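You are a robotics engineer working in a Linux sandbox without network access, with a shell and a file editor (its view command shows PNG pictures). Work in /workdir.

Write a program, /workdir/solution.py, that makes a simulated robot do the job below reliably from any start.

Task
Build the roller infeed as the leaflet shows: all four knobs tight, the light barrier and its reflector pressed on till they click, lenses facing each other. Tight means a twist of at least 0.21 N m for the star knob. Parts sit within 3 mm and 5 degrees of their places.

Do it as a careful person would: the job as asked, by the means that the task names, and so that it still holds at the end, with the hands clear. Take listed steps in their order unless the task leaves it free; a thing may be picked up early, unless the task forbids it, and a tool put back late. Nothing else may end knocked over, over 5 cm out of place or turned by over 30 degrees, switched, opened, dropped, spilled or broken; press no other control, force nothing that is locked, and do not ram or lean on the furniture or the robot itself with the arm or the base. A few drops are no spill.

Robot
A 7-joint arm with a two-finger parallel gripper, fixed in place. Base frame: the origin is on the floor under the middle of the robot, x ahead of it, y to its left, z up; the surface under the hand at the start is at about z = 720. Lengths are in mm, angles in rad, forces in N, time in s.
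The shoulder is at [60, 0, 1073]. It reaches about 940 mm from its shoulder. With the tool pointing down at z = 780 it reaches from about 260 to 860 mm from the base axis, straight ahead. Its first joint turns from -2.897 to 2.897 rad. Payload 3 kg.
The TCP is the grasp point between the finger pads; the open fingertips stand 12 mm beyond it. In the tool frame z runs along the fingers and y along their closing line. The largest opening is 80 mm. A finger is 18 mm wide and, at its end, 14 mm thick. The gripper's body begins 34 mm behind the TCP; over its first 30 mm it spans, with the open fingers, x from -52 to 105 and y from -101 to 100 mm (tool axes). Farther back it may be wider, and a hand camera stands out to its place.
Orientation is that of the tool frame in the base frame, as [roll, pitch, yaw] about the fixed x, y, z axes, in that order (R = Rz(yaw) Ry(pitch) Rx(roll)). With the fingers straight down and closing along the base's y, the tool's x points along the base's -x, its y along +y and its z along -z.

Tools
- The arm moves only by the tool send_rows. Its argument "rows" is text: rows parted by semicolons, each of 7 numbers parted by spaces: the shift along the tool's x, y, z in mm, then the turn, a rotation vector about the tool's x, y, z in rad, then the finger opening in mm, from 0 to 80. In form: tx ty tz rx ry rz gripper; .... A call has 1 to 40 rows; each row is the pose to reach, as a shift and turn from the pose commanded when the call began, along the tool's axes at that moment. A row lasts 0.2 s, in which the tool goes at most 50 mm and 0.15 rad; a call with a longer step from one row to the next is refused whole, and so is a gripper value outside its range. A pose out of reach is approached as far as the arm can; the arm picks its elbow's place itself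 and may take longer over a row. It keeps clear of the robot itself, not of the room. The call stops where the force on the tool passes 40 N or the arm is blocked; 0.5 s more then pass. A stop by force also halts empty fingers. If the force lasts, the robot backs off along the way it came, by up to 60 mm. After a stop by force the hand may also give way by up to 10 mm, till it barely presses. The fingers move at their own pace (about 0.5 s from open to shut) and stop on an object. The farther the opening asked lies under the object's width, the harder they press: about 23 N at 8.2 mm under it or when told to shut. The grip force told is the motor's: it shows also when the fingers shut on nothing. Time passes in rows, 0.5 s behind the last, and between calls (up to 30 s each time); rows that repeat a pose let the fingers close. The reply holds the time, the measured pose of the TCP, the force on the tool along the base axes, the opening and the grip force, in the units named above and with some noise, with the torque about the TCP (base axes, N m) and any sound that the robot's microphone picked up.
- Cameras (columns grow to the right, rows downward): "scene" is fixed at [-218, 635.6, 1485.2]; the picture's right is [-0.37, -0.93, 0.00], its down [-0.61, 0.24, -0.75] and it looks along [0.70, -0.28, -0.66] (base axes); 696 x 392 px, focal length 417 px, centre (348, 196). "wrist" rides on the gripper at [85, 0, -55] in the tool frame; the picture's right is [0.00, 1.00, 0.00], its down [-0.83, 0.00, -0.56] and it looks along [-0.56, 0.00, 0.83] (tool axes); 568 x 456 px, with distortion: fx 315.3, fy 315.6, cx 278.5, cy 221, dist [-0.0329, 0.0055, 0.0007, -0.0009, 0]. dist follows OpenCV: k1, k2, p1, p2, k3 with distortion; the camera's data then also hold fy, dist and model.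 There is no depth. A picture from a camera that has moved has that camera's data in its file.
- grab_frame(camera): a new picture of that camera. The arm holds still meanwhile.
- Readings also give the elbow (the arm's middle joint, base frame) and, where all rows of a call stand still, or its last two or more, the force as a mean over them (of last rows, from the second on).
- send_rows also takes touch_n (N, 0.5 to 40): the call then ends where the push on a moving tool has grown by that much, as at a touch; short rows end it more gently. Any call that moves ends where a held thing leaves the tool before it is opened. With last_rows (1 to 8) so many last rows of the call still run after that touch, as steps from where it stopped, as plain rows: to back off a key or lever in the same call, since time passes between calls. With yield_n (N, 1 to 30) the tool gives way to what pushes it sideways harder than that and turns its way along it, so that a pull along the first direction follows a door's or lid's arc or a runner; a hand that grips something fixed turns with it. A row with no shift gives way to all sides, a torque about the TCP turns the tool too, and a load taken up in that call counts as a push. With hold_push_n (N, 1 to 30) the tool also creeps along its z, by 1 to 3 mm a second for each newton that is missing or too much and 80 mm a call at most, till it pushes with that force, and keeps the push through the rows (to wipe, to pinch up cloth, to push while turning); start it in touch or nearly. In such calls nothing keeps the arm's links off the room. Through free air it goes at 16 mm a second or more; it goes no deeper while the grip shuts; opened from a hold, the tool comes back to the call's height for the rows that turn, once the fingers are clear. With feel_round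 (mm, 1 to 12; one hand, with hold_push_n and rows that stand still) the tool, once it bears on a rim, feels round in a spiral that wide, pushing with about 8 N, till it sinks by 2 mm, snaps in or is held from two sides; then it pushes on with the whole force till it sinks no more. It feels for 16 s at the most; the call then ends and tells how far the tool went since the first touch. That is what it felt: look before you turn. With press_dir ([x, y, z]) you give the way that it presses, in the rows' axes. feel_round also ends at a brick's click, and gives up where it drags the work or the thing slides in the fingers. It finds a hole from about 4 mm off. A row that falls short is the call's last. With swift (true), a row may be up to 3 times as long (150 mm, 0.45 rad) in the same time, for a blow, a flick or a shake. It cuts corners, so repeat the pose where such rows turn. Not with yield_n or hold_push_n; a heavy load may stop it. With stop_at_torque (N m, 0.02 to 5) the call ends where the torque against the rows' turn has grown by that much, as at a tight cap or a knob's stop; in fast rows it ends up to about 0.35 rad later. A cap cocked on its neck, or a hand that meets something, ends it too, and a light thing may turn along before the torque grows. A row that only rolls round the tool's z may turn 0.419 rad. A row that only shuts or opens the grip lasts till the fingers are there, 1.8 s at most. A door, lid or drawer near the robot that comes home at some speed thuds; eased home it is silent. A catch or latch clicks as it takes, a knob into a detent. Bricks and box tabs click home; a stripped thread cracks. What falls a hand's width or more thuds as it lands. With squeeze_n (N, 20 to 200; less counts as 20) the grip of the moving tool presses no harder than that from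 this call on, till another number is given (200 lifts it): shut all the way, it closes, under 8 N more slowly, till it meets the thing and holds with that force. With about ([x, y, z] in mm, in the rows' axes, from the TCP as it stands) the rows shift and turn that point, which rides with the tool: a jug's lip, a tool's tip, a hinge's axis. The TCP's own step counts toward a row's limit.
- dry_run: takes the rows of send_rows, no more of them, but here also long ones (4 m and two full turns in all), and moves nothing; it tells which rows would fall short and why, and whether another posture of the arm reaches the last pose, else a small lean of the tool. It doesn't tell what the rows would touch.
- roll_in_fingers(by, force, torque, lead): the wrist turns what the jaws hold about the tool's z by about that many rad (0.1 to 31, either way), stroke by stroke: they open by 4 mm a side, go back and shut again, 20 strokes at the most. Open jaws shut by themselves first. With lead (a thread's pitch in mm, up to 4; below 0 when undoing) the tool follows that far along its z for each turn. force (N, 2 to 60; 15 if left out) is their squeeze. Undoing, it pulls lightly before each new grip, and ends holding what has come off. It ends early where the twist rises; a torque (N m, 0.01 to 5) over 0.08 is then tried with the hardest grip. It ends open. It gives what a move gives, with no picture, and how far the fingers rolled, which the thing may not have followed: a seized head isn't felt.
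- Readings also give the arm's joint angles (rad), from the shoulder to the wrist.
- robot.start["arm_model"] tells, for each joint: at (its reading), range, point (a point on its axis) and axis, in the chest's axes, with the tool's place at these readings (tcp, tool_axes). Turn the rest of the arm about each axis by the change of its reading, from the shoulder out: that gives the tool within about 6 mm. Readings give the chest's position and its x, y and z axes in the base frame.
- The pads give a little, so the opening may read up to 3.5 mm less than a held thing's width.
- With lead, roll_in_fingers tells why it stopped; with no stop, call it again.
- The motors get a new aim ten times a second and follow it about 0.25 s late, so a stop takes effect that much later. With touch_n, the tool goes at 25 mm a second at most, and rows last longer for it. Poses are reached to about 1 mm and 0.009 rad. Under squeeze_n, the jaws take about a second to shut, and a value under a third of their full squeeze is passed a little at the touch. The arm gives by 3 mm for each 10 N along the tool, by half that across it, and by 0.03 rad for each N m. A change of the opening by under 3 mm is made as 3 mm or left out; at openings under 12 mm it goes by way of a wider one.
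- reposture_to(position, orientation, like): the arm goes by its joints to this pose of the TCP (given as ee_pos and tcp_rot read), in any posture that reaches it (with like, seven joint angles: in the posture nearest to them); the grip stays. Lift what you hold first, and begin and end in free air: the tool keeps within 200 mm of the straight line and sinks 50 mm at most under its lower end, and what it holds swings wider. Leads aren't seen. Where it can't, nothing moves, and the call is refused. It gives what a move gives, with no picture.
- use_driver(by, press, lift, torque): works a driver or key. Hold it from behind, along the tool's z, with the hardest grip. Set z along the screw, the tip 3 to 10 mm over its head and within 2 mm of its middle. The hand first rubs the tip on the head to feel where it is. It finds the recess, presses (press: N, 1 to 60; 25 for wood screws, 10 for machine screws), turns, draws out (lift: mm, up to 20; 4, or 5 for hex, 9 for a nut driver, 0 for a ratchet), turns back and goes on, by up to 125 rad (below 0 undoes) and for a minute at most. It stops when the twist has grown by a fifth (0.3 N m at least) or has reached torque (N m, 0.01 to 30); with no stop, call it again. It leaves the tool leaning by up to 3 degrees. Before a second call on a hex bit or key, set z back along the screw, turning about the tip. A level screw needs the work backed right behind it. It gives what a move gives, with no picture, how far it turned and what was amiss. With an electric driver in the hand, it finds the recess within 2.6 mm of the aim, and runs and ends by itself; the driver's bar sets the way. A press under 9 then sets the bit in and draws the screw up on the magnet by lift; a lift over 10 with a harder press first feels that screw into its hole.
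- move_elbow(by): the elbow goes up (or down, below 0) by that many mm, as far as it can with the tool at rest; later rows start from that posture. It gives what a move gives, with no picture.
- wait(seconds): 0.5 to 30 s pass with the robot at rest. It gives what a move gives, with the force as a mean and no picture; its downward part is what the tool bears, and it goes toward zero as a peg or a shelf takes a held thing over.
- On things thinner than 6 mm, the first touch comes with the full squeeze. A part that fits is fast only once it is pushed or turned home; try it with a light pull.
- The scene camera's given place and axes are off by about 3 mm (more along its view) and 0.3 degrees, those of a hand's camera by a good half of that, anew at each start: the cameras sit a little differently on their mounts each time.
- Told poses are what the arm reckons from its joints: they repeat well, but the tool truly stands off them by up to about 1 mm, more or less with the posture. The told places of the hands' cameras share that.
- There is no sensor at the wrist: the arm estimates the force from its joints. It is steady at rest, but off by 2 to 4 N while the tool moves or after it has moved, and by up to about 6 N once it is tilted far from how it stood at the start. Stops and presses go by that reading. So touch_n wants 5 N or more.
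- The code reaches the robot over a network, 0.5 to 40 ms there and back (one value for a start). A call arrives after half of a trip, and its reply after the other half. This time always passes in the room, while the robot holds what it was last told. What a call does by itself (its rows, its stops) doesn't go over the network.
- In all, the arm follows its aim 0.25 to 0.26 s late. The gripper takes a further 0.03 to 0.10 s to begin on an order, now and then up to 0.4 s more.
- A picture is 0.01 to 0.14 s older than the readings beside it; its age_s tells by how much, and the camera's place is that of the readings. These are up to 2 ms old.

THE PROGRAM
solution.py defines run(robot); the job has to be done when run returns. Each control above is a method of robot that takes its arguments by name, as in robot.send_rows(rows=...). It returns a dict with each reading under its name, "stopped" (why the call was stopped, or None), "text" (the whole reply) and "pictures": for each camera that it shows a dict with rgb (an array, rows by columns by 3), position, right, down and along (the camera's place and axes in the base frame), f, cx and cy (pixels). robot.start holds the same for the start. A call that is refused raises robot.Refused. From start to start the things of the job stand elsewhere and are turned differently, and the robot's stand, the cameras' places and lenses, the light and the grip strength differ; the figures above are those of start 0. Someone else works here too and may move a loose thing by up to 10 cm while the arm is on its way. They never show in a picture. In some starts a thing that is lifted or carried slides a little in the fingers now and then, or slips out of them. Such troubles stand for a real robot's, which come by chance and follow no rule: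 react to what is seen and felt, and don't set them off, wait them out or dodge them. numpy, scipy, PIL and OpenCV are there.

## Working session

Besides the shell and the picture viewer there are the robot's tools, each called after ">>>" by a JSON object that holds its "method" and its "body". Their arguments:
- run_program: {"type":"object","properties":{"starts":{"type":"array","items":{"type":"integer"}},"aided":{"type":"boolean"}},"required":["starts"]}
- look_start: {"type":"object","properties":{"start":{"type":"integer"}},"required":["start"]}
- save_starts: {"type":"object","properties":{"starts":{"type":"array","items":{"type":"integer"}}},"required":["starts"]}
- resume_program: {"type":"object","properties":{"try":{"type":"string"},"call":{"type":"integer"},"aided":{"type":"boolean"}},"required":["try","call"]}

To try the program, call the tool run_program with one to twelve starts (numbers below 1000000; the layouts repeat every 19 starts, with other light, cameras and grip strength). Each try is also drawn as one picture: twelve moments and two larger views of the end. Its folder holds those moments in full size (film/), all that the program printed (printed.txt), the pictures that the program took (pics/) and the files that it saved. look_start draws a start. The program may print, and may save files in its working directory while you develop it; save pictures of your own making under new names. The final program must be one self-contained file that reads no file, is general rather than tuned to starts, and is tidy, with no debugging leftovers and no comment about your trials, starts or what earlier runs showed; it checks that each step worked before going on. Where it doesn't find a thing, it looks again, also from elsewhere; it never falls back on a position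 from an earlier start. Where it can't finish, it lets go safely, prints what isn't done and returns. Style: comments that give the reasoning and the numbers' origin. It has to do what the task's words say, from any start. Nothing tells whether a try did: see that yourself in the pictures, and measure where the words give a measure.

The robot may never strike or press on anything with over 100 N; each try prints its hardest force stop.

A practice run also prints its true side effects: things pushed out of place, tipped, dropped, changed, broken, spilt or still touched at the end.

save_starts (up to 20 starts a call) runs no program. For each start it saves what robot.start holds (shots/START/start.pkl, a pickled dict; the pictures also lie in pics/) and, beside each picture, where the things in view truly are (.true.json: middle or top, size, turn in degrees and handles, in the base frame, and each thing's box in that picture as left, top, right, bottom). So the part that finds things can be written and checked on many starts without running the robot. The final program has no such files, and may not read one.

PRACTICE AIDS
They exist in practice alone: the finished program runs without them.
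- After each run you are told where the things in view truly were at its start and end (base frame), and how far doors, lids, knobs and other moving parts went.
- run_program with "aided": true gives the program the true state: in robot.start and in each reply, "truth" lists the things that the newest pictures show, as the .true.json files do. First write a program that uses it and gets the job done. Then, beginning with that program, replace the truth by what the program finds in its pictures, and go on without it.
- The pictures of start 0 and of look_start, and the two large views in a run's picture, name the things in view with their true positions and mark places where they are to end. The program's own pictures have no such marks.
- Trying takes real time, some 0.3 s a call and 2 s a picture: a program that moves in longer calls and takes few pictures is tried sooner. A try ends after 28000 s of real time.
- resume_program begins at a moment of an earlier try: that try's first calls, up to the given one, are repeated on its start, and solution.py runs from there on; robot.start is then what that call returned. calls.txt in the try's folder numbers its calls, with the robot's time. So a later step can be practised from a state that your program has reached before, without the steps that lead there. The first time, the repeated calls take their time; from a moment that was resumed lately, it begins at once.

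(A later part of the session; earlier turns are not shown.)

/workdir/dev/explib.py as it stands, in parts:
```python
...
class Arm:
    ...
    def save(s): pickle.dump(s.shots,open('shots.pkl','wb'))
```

>>> {"method": "run_program", "body": {"starts": [1013,1014,1015,1016,1017,1018], "aided": false}}

```text
start 1013: the program ran to its end; ended at 1602 s after 802 calls; force stops 0; side effects: none; picture: runs/059_start1013/film.png
truly, at the start (base frame, mm): roller frame middle [483.0, 378.0, 748.0], turned -45.0 degrees; roller middle [155.0, 449.0, 741.0], turned 42.0 degrees; roller middle [180.0, 339.0, 735.0], turned -132.0 degrees; roller middle [230.0, 516.0, 741.0], turned 42.0 degrees; roller middle [267.0, 549.0, 741.0], turned 42.0 degrees; roller middle [304.0, 583.0, 741.0], turned 42.0 degrees; roller middle [341.0, 616.0, 741.0], turned 42.0 degrees; guide rail middle [377.0, 296.0, 734.0], turned -44.0 degrees; guide rail middle [373.0, 213.0, 734.0], turned 134.0 degrees; end stop middle [844.0, 336.0, 753.0], turned 173.0 degrees; star knob middle [634.0, 54.0, 735.0], turned -108.0 degrees; star knob middle [552.0, 143.0, 735.0], turned 113.0 degrees; star knob middle [321.0, 177.0, 735.0], turned -62.0 degrees; star knob middle [660.0, -81.0, 735.0], turned 132.0 degrees; light barrier middle [618.0, 180.0, 730.0], turned 151.0 degrees; reflector middle [729.0, 103.0, 728.0], turned 148.0 degrees
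truly, at the end (base frame, mm): roller frame middle [482.0, 378.0, 748.0], turned -45.0 degrees; roller middle [555.0, 306.0, 757.0], turned -44.0 degrees; roller middle [521.0, 340.0, 757.0], turned 135.0 degrees; roller middle [487.0, 372.0, 757.0], turned -45.0 degrees; roller middle [421.0, 437.0, 757.0], turned -45.0 degrees; roller middle [388.0, 471.0, 757.0], turned -45.0 degrees; roller middle [454.0, 405.0, 757.0], turned -45.0 degrees; guide rail middle [506.0, 458.0, 780.0], turned -45.0 degrees; guide rail middle [402.0, 353.0, 780.0], turned 135.0 degrees; end stop middle [583.0, 278.0, 765.0], turned 136.0 degrees; star knob middle [350.0, 399.0, 791.0], turned -119.0 degrees; star knob middle [558.0, 410.0, 791.0], turned -171.0 degrees; star knob middle [457.0, 509.0, 791.0], turned -157.0 degrees; star knob middle [449.0, 300.0, 791.0], turned -172.0 degrees; light barrier middle [511.0, 238.0, 787.0], turned -44.0 degrees; reflector middle [622.0, 351.0, 787.0], turned -44.0 degrees
star knob: the part slipped out of the fingers
star knob: the part slipped out of the fingers
light barrier: the part slipped out of the fingers
The roller infeed is built.

start 1014: the program ran to its end; ended at 1698 s after 825 calls; force stops 0; side effects: none; picture: runs/059_start1014/film.png
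truly, at the start (base frame, mm): roller frame middle [587.0, 396.0, 748.0], turned -49.0 degrees; roller middle [226.0, 401.0, 741.0], turned 48.0 degrees; roller middle [259.0, 438.0, 741.0], turned 48.0 degrees; roller middle [292.0, 475.0, 741.0], turned 48.0 degrees; roller middle [326.0, 512.0, 741.0], turned 48.0 degrees; roller middle [359.0, 549.0, 741.0], turned 48.0 degrees; roller middle [499.0, 700.0, 735.0], turned 154.0 degrees; guide rail middle [461.0, 302.0, 734.0], turned -51.0 degrees; guide rail middle [425.0, 225.0, 734.0], turned 132.0 degrees; end stop middle [662.0, 121.0, 753.0], turned 166.0 degrees; star knob middle [572.0, 195.0, 735.0], turned -61.0 degrees; star knob middle [761.0, 12.0, 735.0], turned -63.0 degrees; star knob middle [842.0, 88.0, 735.0], turned -146.0 degrees; star knob middle [838.0, 217.0, 735.0], turned -19.0 degrees; light barrier middle [770.0, 244.0, 730.0], turned -55.0 degrees; reflector middle [676.0, 28.0, 728.0], turned -30.0 degrees
truly, at the end (base frame, mm): roller frame middle [587.0, 396.0, 748.0], turned -49.0 degrees; roller middle [653.0, 318.0, 757.0], turned -50.0 degrees; roller middle [623.0, 355.0, 757.0], turned 131.0 degrees; roller middle [561.0, 425.0, 757.0], turned -49.0 degrees; roller middle [530.0, 461.0, 757.0], turned -49.0 degrees; roller middle [500.0, 497.0, 757.0], turned -49.0 degrees; roller middle [592.0, 389.0, 757.0], turned 131.0 degrees; guide rail middle [618.0, 474.0, 780.0], turned -49.0 degrees; guide rail middle [506.0, 377.0, 780.0], turned 131.0 degrees; end stop middle [678.0, 289.0, 765.0], turned 131.0 degrees; star knob middle [457.0, 427.0, 791.0], turned -87.0 degrees; star knob middle [573.0, 528.0, 791.0], turned -123.0 degrees; star knob middle [548.0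, 322.0, 791.0], turned 147.0 degrees; star knob middle [665.0, 421.0, 791.0], turned -138.0 degrees; light barrier middle [604.0, 255.0, 787.0], turned -49.0 degrees; reflector middle [724.0, 358.0, 787.0], turned -49.0 degrees
roller: how it sits in the fingers can't be told
roller: the part slipped out of the fingers
star knob: how it sits in the fingers can't be told
star knob: how it sits in the fingers can't be told
star knob: how it sits in the fingers can't be told
star knob: how it sits in the fingers can't be told
star knob: how it sits in the fingers can't be told
star knob: it didn't stay as it was set down
The roller infeed is built.

start 1015: the program ran to its end; ended at 1644 s after 820 calls; force stops 0; side effects: none; picture: runs/059_start1015/film.png
truly, at the start (base frame, mm): roller frame middle [291.0, -472.0, 748.0], turned -141.0 degrees; roller middle [274.0, -122.0, 739.0], turned -59.0 degrees; roller middle [380.0, -109.0, 741.0], turned -51.0 degrees; roller middle [411.0, -148.0, 741.0], turned -51.0 degrees; roller middle [442.0, -187.0, 741.0], turned -51.0 degrees; roller middle [473.0, -227.0, 741.0], turned -51.0 degrees; roller middle [582.0, -310.0, 735.0], turned 160.0 degrees; guide rail middle [218.0, -324.0, 734.0], turned -139.0 degrees; guide rail middle [141.0, -294.0, 734.0], turned -145.0 degrees; end stop middle [-17.0, -612.0, 753.0], turned -156.0 degrees; star knob middle [42.0, -559.0, 735.0], turned -18.0 degrees; star knob middle [112.0, -441.0, 735.0], turned 138.0 degrees; star knob middle [-6.0, -466.0, 735.0], turned -46.0 degrees; star knob middle [47.0, -742.0, 735.0], turned -55.0 degrees; light barrier middle [-63.0, -512.0, 730.0], turned -39.0 degrees; reflector middle [120.0, -602.0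, 728.0], turned 22.0 degrees
truly, at the end (base frame, mm): roller frame middle [291.0, -471.0, 748.0], turned -141.0 degrees; roller middle [211.0, -535.0, 757.0], turned -141.0 degrees; roller middle [248.0, -506.0, 757.0], turned -141.0 degrees; roller middle [285.0, -475.0, 757.0], turned -141.0 degrees; roller middle [358.0, -416.0, 757.0], turned -141.0 degrees; roller middle [395.0, -387.0, 757.0], turned -141.0 degrees; roller middle [322.0, -447.0, 757.0], turned -141.0 degrees; guide rail middle [367.0, -505.0, 780.0], turned -141.0 degrees; guide rail middle [276.0, -388.0, 780.0], turned 39.0 degrees; end stop middle [181.0, -559.0, 765.0], turned -141.0 degrees; star knob middle [217.0, -429.0, 791.0], turned 116.0 degrees; star knob middle [313.0, -550.0, 791.0], turned 123.0 degrees; star knob middle [327.0, -342.0, 791.0], turned 172.0 degrees; star knob middle [423.0, -462.0, 791.0], turned 136.0 degrees; light barrier middle [149.0, -483.0, 787.0], turned -141.0 degrees; reflector middle [248.0, -606.0, 787.0], turned -141.0 degrees
The roller infeed is built.

start 1016: the program ran to its end; ended at 1575 s after 774 calls; force stops 0; side effects: none; picture: runs/059_start1016/film.png
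truly, at the start (base frame, mm): roller frame middle [304.0, -553.0, 748.0], turned -135.0 degrees; roller middle [304.0, -194.0, 741.0], turned -40.0 degrees; roller middle [342.0, -226.0, 741.0], turned -40.0 degrees; roller middle [381.0, -258.0, 741.0], turned -40.0 degrees; roller middle [419.0, -290.0, 741.0], turned -40.0 degrees; roller middle [458.0, -322.0, 741.0], turned -40.0 degrees; roller middle [496.0, -353.0, 741.0], turned -40.0 degrees; guide rail middle [183.0, -416.0, 734.0], turned -139.0 degrees; guide rail middle [140.0, -347.0, 734.0], turned 52.0 degrees; end stop middle [159.0, -837.0, 753.0], turned 41.0 degrees; star knob middle [-20.0, -691.0, 735.0], turned 57.0 degrees; star knob middle [-93.0, -682.0, 735.0], turned -161.0 degrees; star knob middle [86.0, -546.0, 735.0], turned 34.0 degrees; star knob middle [-169.0, -703.0, 735.0], turned 85.0 degrees; light barrier middle [52.0, -660.0, 730.0], turned -53.0 degrees; reflector middle [41.0, -745.0, 728.0], turned 106.0 degrees
truly, at the end (base frame, mm): roller frame middle [304.0, -553.0, 748.0], turned -135.0 degrees; roller middle [231.0, -625.0, 757.0], turned -135.0 degrees; roller middle [264.0, -591.0, 757.0], turned -135.0 degrees; roller middle [298.0, -558.0, 757.0], turned -135.0 degrees; roller middle [332.0, -525.0, 757.0], turned -135.0 degrees; roller middle [364.0, -491.0, 757.0], turned -135.0 degrees; roller middle [397.0, -458.0, 757.0], turned -135.0 degrees; guide rail middle [384.0, -577.0, 780.0], turned -135.0 degrees; guide rail middle [279.0, -473.0, 780.0], turned 45.0 degrees; end stop middle [204.0, -652.0, 765.0], turned 45.0 degrees; star knob middle [337.0, -628.0, 791.0], turned 52.0 degrees; star knob middle [325.0, -420.0, 791.0], turned 133.0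 degrees; star knob middle [435.0, -528.0, 791.0], turned 102.0 degrees; star knob middle [228.0, -520.0, 791.0], turned 47.0 degrees; light barrier middle [165.0, -581.0, 787.0], turned -135.0 degrees; reflector middle [277.0, -692.0, 787.0], turned -135.0 degrees
roller: the jaws didn't close on it as they should
roller: the jaws didn't close on it as they should
The roller infeed is built.

start 1017: the program ran to its end; ended at 1529 s after 753 calls; force stops 0; side effects: none; picture: runs/059_start1017/film.png
truly, at the start (base frame, mm): roller frame middle [522.0, 370.0, 748.0], turned 124.0 degrees; roller middle [184.0, 463.0, 741.0], turned 51.0 degrees; roller middle [215.0, 502.0, 741.0], turned 51.0 degrees; roller middle [246.0, 541.0, 741.0], turned 51.0 degrees; roller middle [277.0, 580.0, 741.0], turned 51.0 degrees; roller middle [309.0, 619.0, 741.0], turned 51.0 degrees; roller middle [340.0, 658.0, 741.0], turned 51.0 degrees; guide rail middle [344.0, 325.0, 734.0], turned 131.0 degrees; guide rail middle [312.0, 242.0, 734.0], turned -51.0 degrees; end stop middle [808.0, 169.0, 753.0], turned -67.0 degrees; star knob middle [451.0, 99.0, 735.0], turned 115.0 degrees; star knob middle [627.0, -14.0, 735.0], turned 136.0 degrees; star knob middle [740.0, 284.0, 735.0], turned -106.0 degrees; star knob middle [494.0, 159.0, 735.0], turned -89.0 degrees; light barrier middle [691.0, 112.0, 730.0], turned -131.0 degrees; reflector middle [570.0, 90.0, 728.0], turned 41.0 degrees
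truly, at the end (base frame, mm): roller frame middle [522.0, 369.0, 748.0], turned 125.0 degrees; roller middle [464.0, 454.0, 757.0], turned -55.0 degrees; roller middle [518.0, 376.0, 757.0], turned -56.0 degrees; roller middle [598.0, 260.0, 757.0], turned -55.0 degrees; roller middle [572.0, 298.0, 757.0], turned -55.0 degrees; roller middle [544.0, 337.0, 757.0], turned -55.0 degrees; roller middle [491.0, 414.0, 757.0], turned -56.0 degrees; guide rail middle [482.0, 296.0, 780.0], turned 125.0 degrees; guide rail middle [605.0, 380.0, 780.0], turned -56.0 degrees; end stop middle [441.0, 485.0, 765.0], turned -55.0 degrees; star knob middle [519.0, 236.0, 791.0], turned 179.0 degrees; star knob middle [440.0, 352.0, 791.0], turned -167.0 degrees; star knob middle [646.0, 323.0, 791.0], turned 179.0 degrees; star knob middle [566.0, 439.0, 791.0], turned -170.0 degrees; light barrier middle [520.0, 511.0, 787.0], turned 125.0 degrees; reflector middle [390.0, 422.0, 787.0], turned 125.0 degrees
The roller infeed is built.

start 1018: the program ran to its end; ended at 1487 s after 729 calls; force stops 0; side effects: none; picture: runs/059_start1018/film.png
truly, at the start (base frame, mm): roller frame middle [552.0, 421.0, 748.0], turned -49.0 degrees; roller middle [184.0, 452.0, 741.0], turned 36.0 degrees; roller middle [224.0, 482.0, 741.0], turned 36.0 degrees; roller middle [264.0, 512.0, 741.0], turned 36.0 degrees; roller middle [305.0, 541.0, 741.0], turned 36.0 degrees; roller middle [345.0, 571.0, 741.0], turned 36.0 degrees; roller middle [473.0, 703.0, 735.0], turned -113.0 degrees; guide rail middle [425.0, 323.0, 734.0], turned -41.0 degrees; guide rail middle [377.0, 273.0, 734.0], turned 142.0 degrees; end stop middle [744.0, 21.0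, 753.0], turned 152.0 degrees; star knob middle [472.0, 157.0, 735.0], turned 51.0 degrees; star knob middle [808.0, 188.0, 735.0], turned 47.0 degrees; star knob middle [560.0, 155.0, 735.0], turned 165.0 degrees; star knob middle [553.0, 37.0, 735.0], turned 167.0 degrees; light barrier middle [745.0, 313.0, 730.0], turned -4.0 degrees; reflector middle [613.0, 107.0, 728.0], turned 59.0 degrees
truly, at the end (base frame, mm): roller frame middle [551.0, 420.0, 748.0], turned -49.0 degrees; roller middle [618.0, 344.0, 757.0], turned -49.0 degrees; roller middle [586.0, 379.0, 757.0], turned -49.0 degrees; roller middle [556.0, 415.0, 757.0], turned -49.0 degrees; roller middle [493.0, 485.0, 757.0], turned -49.0 degrees; roller middle [462.0, 520.0, 757.0], turned -49.0 degrees; roller middle [525.0, 450.0, 757.0], turned -49.0 degrees; guide rail middle [581.0, 498.0, 780.0], turned -48.0 degrees; guide rail middle [470.0, 401.0, 780.0], turned 131.0 degrees; end stop middle [643.0, 314.0, 765.0], turned 132.0 degrees; star knob middle [513.0, 345.0, 791.0], turned -102.0 degrees; star knob middle [628.0, 447.0, 791.0], turned -173.0 degrees; star knob middle [535.0, 554.0, 791.0], turned 165.0 degrees; star knob middle [419.0, 452.0, 791.0], turned 166.0 degrees; light barrier middle [569.0, 279.0, 787.0], turned -48.0 degrees; reflector middle [688.0, 384.0, 787.0], turned -49.0 degrees
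The roller infeed is built.
```

```bash
cd /workdir; cat /tmp/m.py | head -60; ls runs/059_start1014 runs/059_start1014/film
```

```text
import numpy as np
# start: frame(x,y,yaw); rollers; rails; stop; knobs; barrier; reflector  (x,y[,yaw]) as told at the end
D={
1000:((554,433,-42),[(631,365),(595,396),(560,428),(525,460),(455,523),(490,491)],[(575,514),(476,404)],(659,338),[(525,354),(523,563),(628,468),(421,450)],(589,295),(695,412)),
1001:((497,300,-44),[(536,261),(503,295),(469,328),(435,361),(401,393),(569,228)],[(418,275),(520,381)],(597,201),[(473,432),(465,223),(364,320),(572,333)],(526,161),(636,274)),
1002:((460,493,-47),[(530,419),(498,454),(464,487),(401,555),(368,590),(433,521)],[(486,572),(379,471)],(556,391),[(442,626),(536,523),(426,418),(328,519)],(484,353),(598,462)),
1003:((449,450,-44),[(524,380),(489,412),(455,445),(421,478),(387,510),(353,543)],[(473,531),(369,425)],(550,353),[(524,484),(317,470),(420,373),(424,583)],(480,312),(589,426)),
1004:((491,477,-41),[(533,442),(497,472),(462,504),(426,533),(390,564),(570,411)],[(510,559),(413,446)],(599,385),[(459,606),(565,514),(358,489),(466,399)],(530,340),(632,460)),
1005:((447,403,-49),[(422,433),(482,361),(452,397),(390,468),(359,504),(514,325)],[(478,481),(366,384)],(540,297),[(408,328),(317,434),(432,537),(526,431)],(465,262),(584,366)),
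1006:((577,398,-48),[(613,358),(581,393),(550,428),(518,463),(487,497),(646,324)],[(606,478),(496,378)],(671,294),[(654,427),(559,530),(540,322),(445,426)],(598,258),(715,365)),
1007:((573,394,-45),[(612,356),(578,388),(512,455),(545,422),(478,487),(646,322)],[(598,474),(493,369)],(674,295),[(543,316),(548,526),(440,415),(651,426)],(602,254),(713,367)),
1008:((603,-27,-91),[(600,-129),(602,-81),(602,-35),(604,12),(605,60),(606,107)],[(678,11),(530,14)],(599,-168),[(528,85),(680,-61),(682,80),(524,-56)],(521,-143),(679,-147)),
1009:((472,436,133),[(403,511),(467,441),(498,407),(531,372),(562,338),(435,475)],[(444,357),(553,457)],(375,539),[(602,407),(490,302),(393,405),(506,510)],(449,576),(334,469)),
1010:((491,352,-45),[(563,280),(529,314),(496,347),(463,381),(397,447),(430,414)],[(516,432),(411,328)],(590,252),[(457,276),(567,385),(359,375),(468,483)],(518,213),(630,324)),
1011:((433,404,-39),[(513,340),(476,370),(439,399),(366,459),(329,488),(403,429)],[(450,486),(357,372)],(543,317),[(409,324),(299,412),(505,445),(395,532)],(475,269),(575,392)),
1012:((451,391,-52),[(515,311),(486,349),(427,422),(398,459),(369,496),(457,386)],[(486,468),(369,377)],(538,280),[(531,415),(410,318),(443,524),(324,431)],(462,250),(586,347)),
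}
S=[[(-133+47*k,0) for k in range(6)],[(-39,74),(-39,-74)],[(141,0)],[(x,y) for y in(77,-77) for x in(-109.5,31.5)],[(118,-79)],[(118,79)]]
print('worst offset in mm: roller rail stop knob barrier reflector (values are told to 1 mm and 1 degree)')
for s,(f,*g) in D.items():
    def offs(yaw):
        a=np.radians(yaw); R=np.array([[np.cos(a),-np.sin(a)],[np.sin(a),np.cos(a)]])
        return [np.linalg.norm(((np.atleast_2d(p)-f[:2])@R)[:,None]-np.array(q)[None],axis=2).min(0).max() for p,q in zip(g,S)]
    y=min(f[2]+np.linspace(-.5,.5,21),key=lambda y:np.sum(np.square(offs(y))))
    print(s,np.round(offs(y),1))
runs/059_start1014:
calls.txt
film
film.png
pics
printed.txt
solution.py

runs/059_start1014/film:
00_0s.png
01_51s.png
02_110s.png
03_186s.png
04_260s.png
05_404s.png
06_562s.png
07_819s.png
08_966s.png
09_1199s.png
10_1408s.png
11_1698s.png
```

View /workdir/runs/059_start1014/film.png

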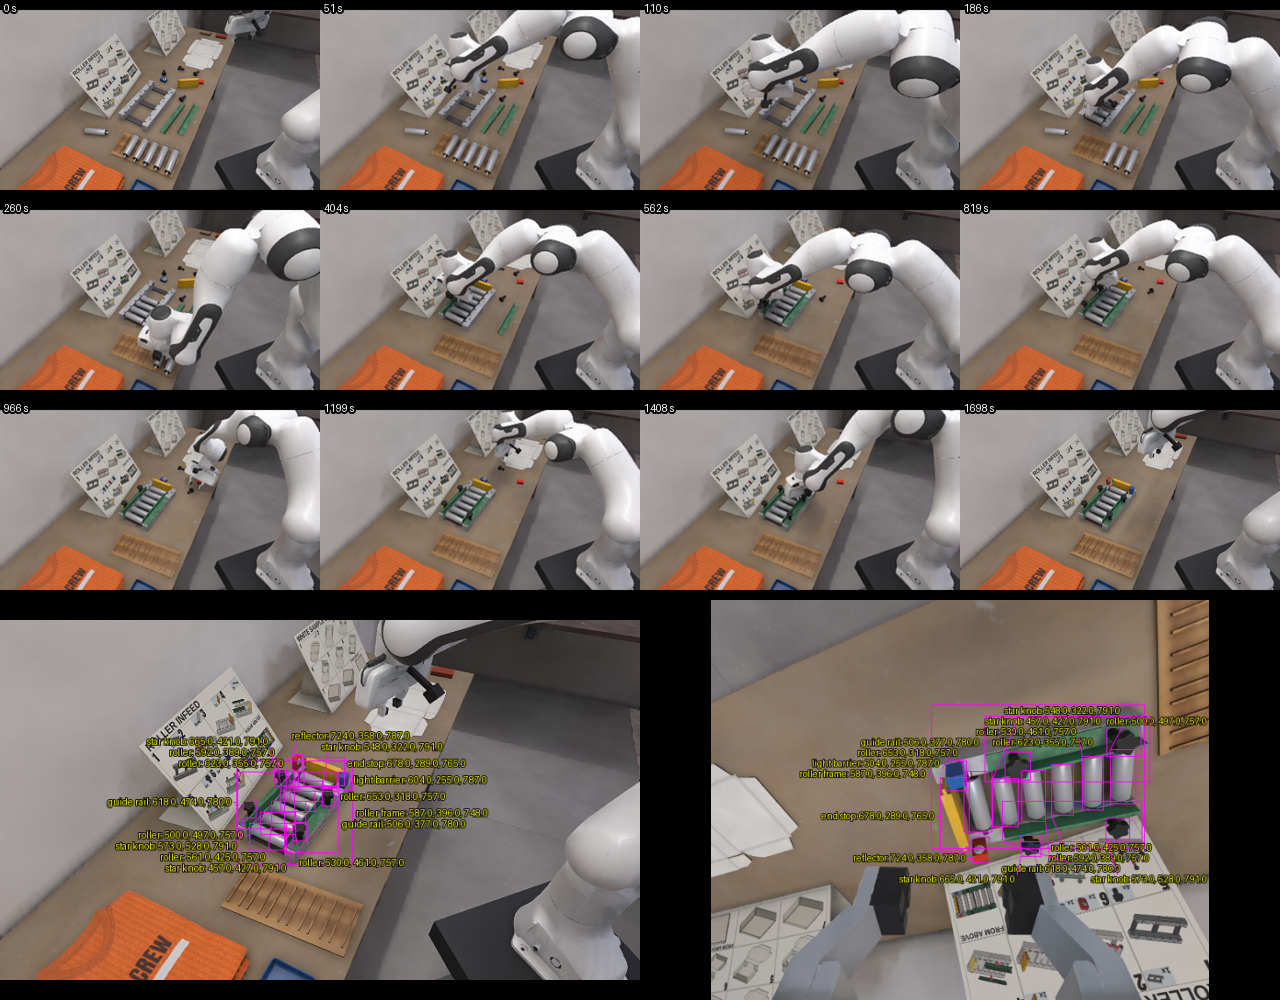

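```bash
cd /workdir; python - <<'E'
import re
s=open('/tmp/m.py').read()
new='''D={
1013:((482,378,-45),[(555,306),(521,340),(487,372),(421,437),(388,471),(454,405)],[(506,458),(402,353)],(583,278),[(350,399),(558,410),(457,509),(449,300)],(511,238),(622,351)),
1014:((587,396,-49),[(653,318),(623,355),(561,425),(530,461),(500,497),(592,389)],[(618,474),(506,377)],(678,289),[(457,427),(573,528),(548,322),(665,421)],(604,255),(724,358)),
1015:((291,-471,-141),[(211,-535),(248,-506),(285,-475),(358,-416),(395,-387),(322,-447)],[(367,-505),(276,-388)],(181,-559),[(217,-429),(313,-550),(327,-342),(423,-462)],(149,-483),(248,-606)),
1016:((304,-553,-135),[(231,-625),(264,-591),(298,-558),(332,-525),(364,-491),(397,-458)],[(384,-577),(279,-473)],(204,-652),[(337,-628),(325,-420),(435,-528),(228,-520)],(165,-581),(277,-692)),
1017:((522,369,125),[(464,454),(518,376),(598,260),(572,298),(544,337),(491,414)],[(482,296),(605,380)],(441,485),[(519,236),(440,352),(646,323),(566,439)],(520,511),(390,422)),
1018:((551,420,-49),[(618,344),(586,379),(556,415),(493,485),(462,520),(525,450)],[(581,498),(470,401)],(643,314),[(513,345),(628,447),(535,554),(419,452)],(569,279),(688,384)),
}
'''
s=s[:s.index('D={')]+new+s[s.index('S=[['):]
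exec(s)
E
python - <<'E'
from PIL import Image
ims=[Image.open(f'/workdir/runs/059_start{s}/film.png').crop((711,600,1209,1000)) for s in (1013,1015,1016,1017,1018)]
W=Image.new('RGB',(498*3,800))
for i,m in enumerate(ims): W.paste(m,(498*(i%3),400*(i//3)))
W.save('/tmp/ends_059.png')
E
md5sum solution.py runs/059_start1018/solution.py
```

```text
worst offset in mm: roller rail stop knob barrier reflector (values are told to 1 mm and 1 degree)
1013 [1.4 0.3 1.1 1.7 1.  0.6]
1014 [1.  0.6 1.1 1.7 0.2 0.2]
1015 [1.4 1.1 0.2 2.  0.5 0.4]
1016 [1.6 0.5 1.2 1.8 0.2 0.4]
1017 [1.3 1.5 1.2 1.8 0.3 0.5]
1018 [1.3 0.6 1.  2.  0.5 0.7]
b1742857be36de81786b2f75dc2b39f6  solution.py
b1742857be36de81786b2f75dc2b39f6  runs/059_start1018/solution.py
```

View /tmp/ends_059.png

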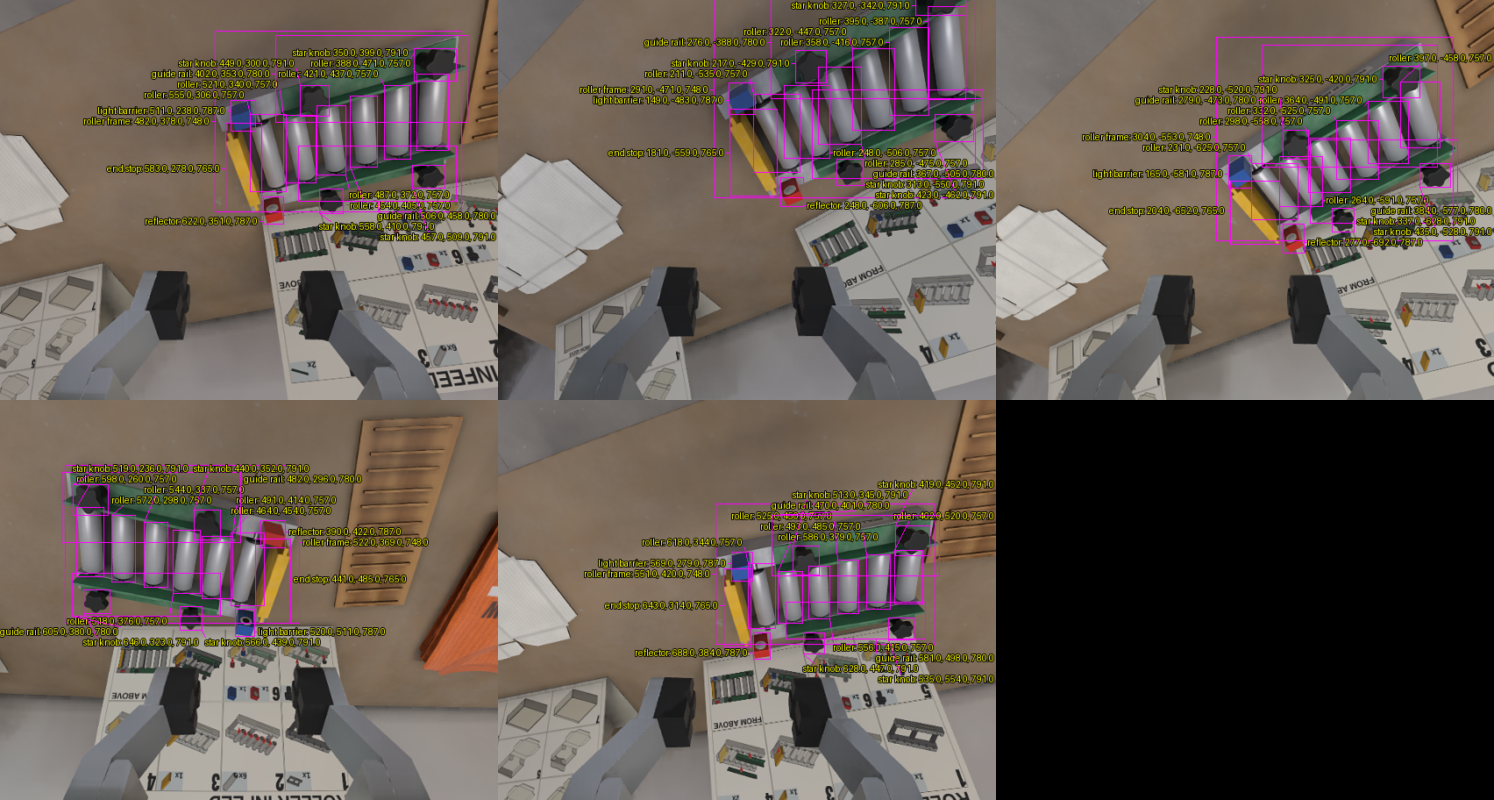

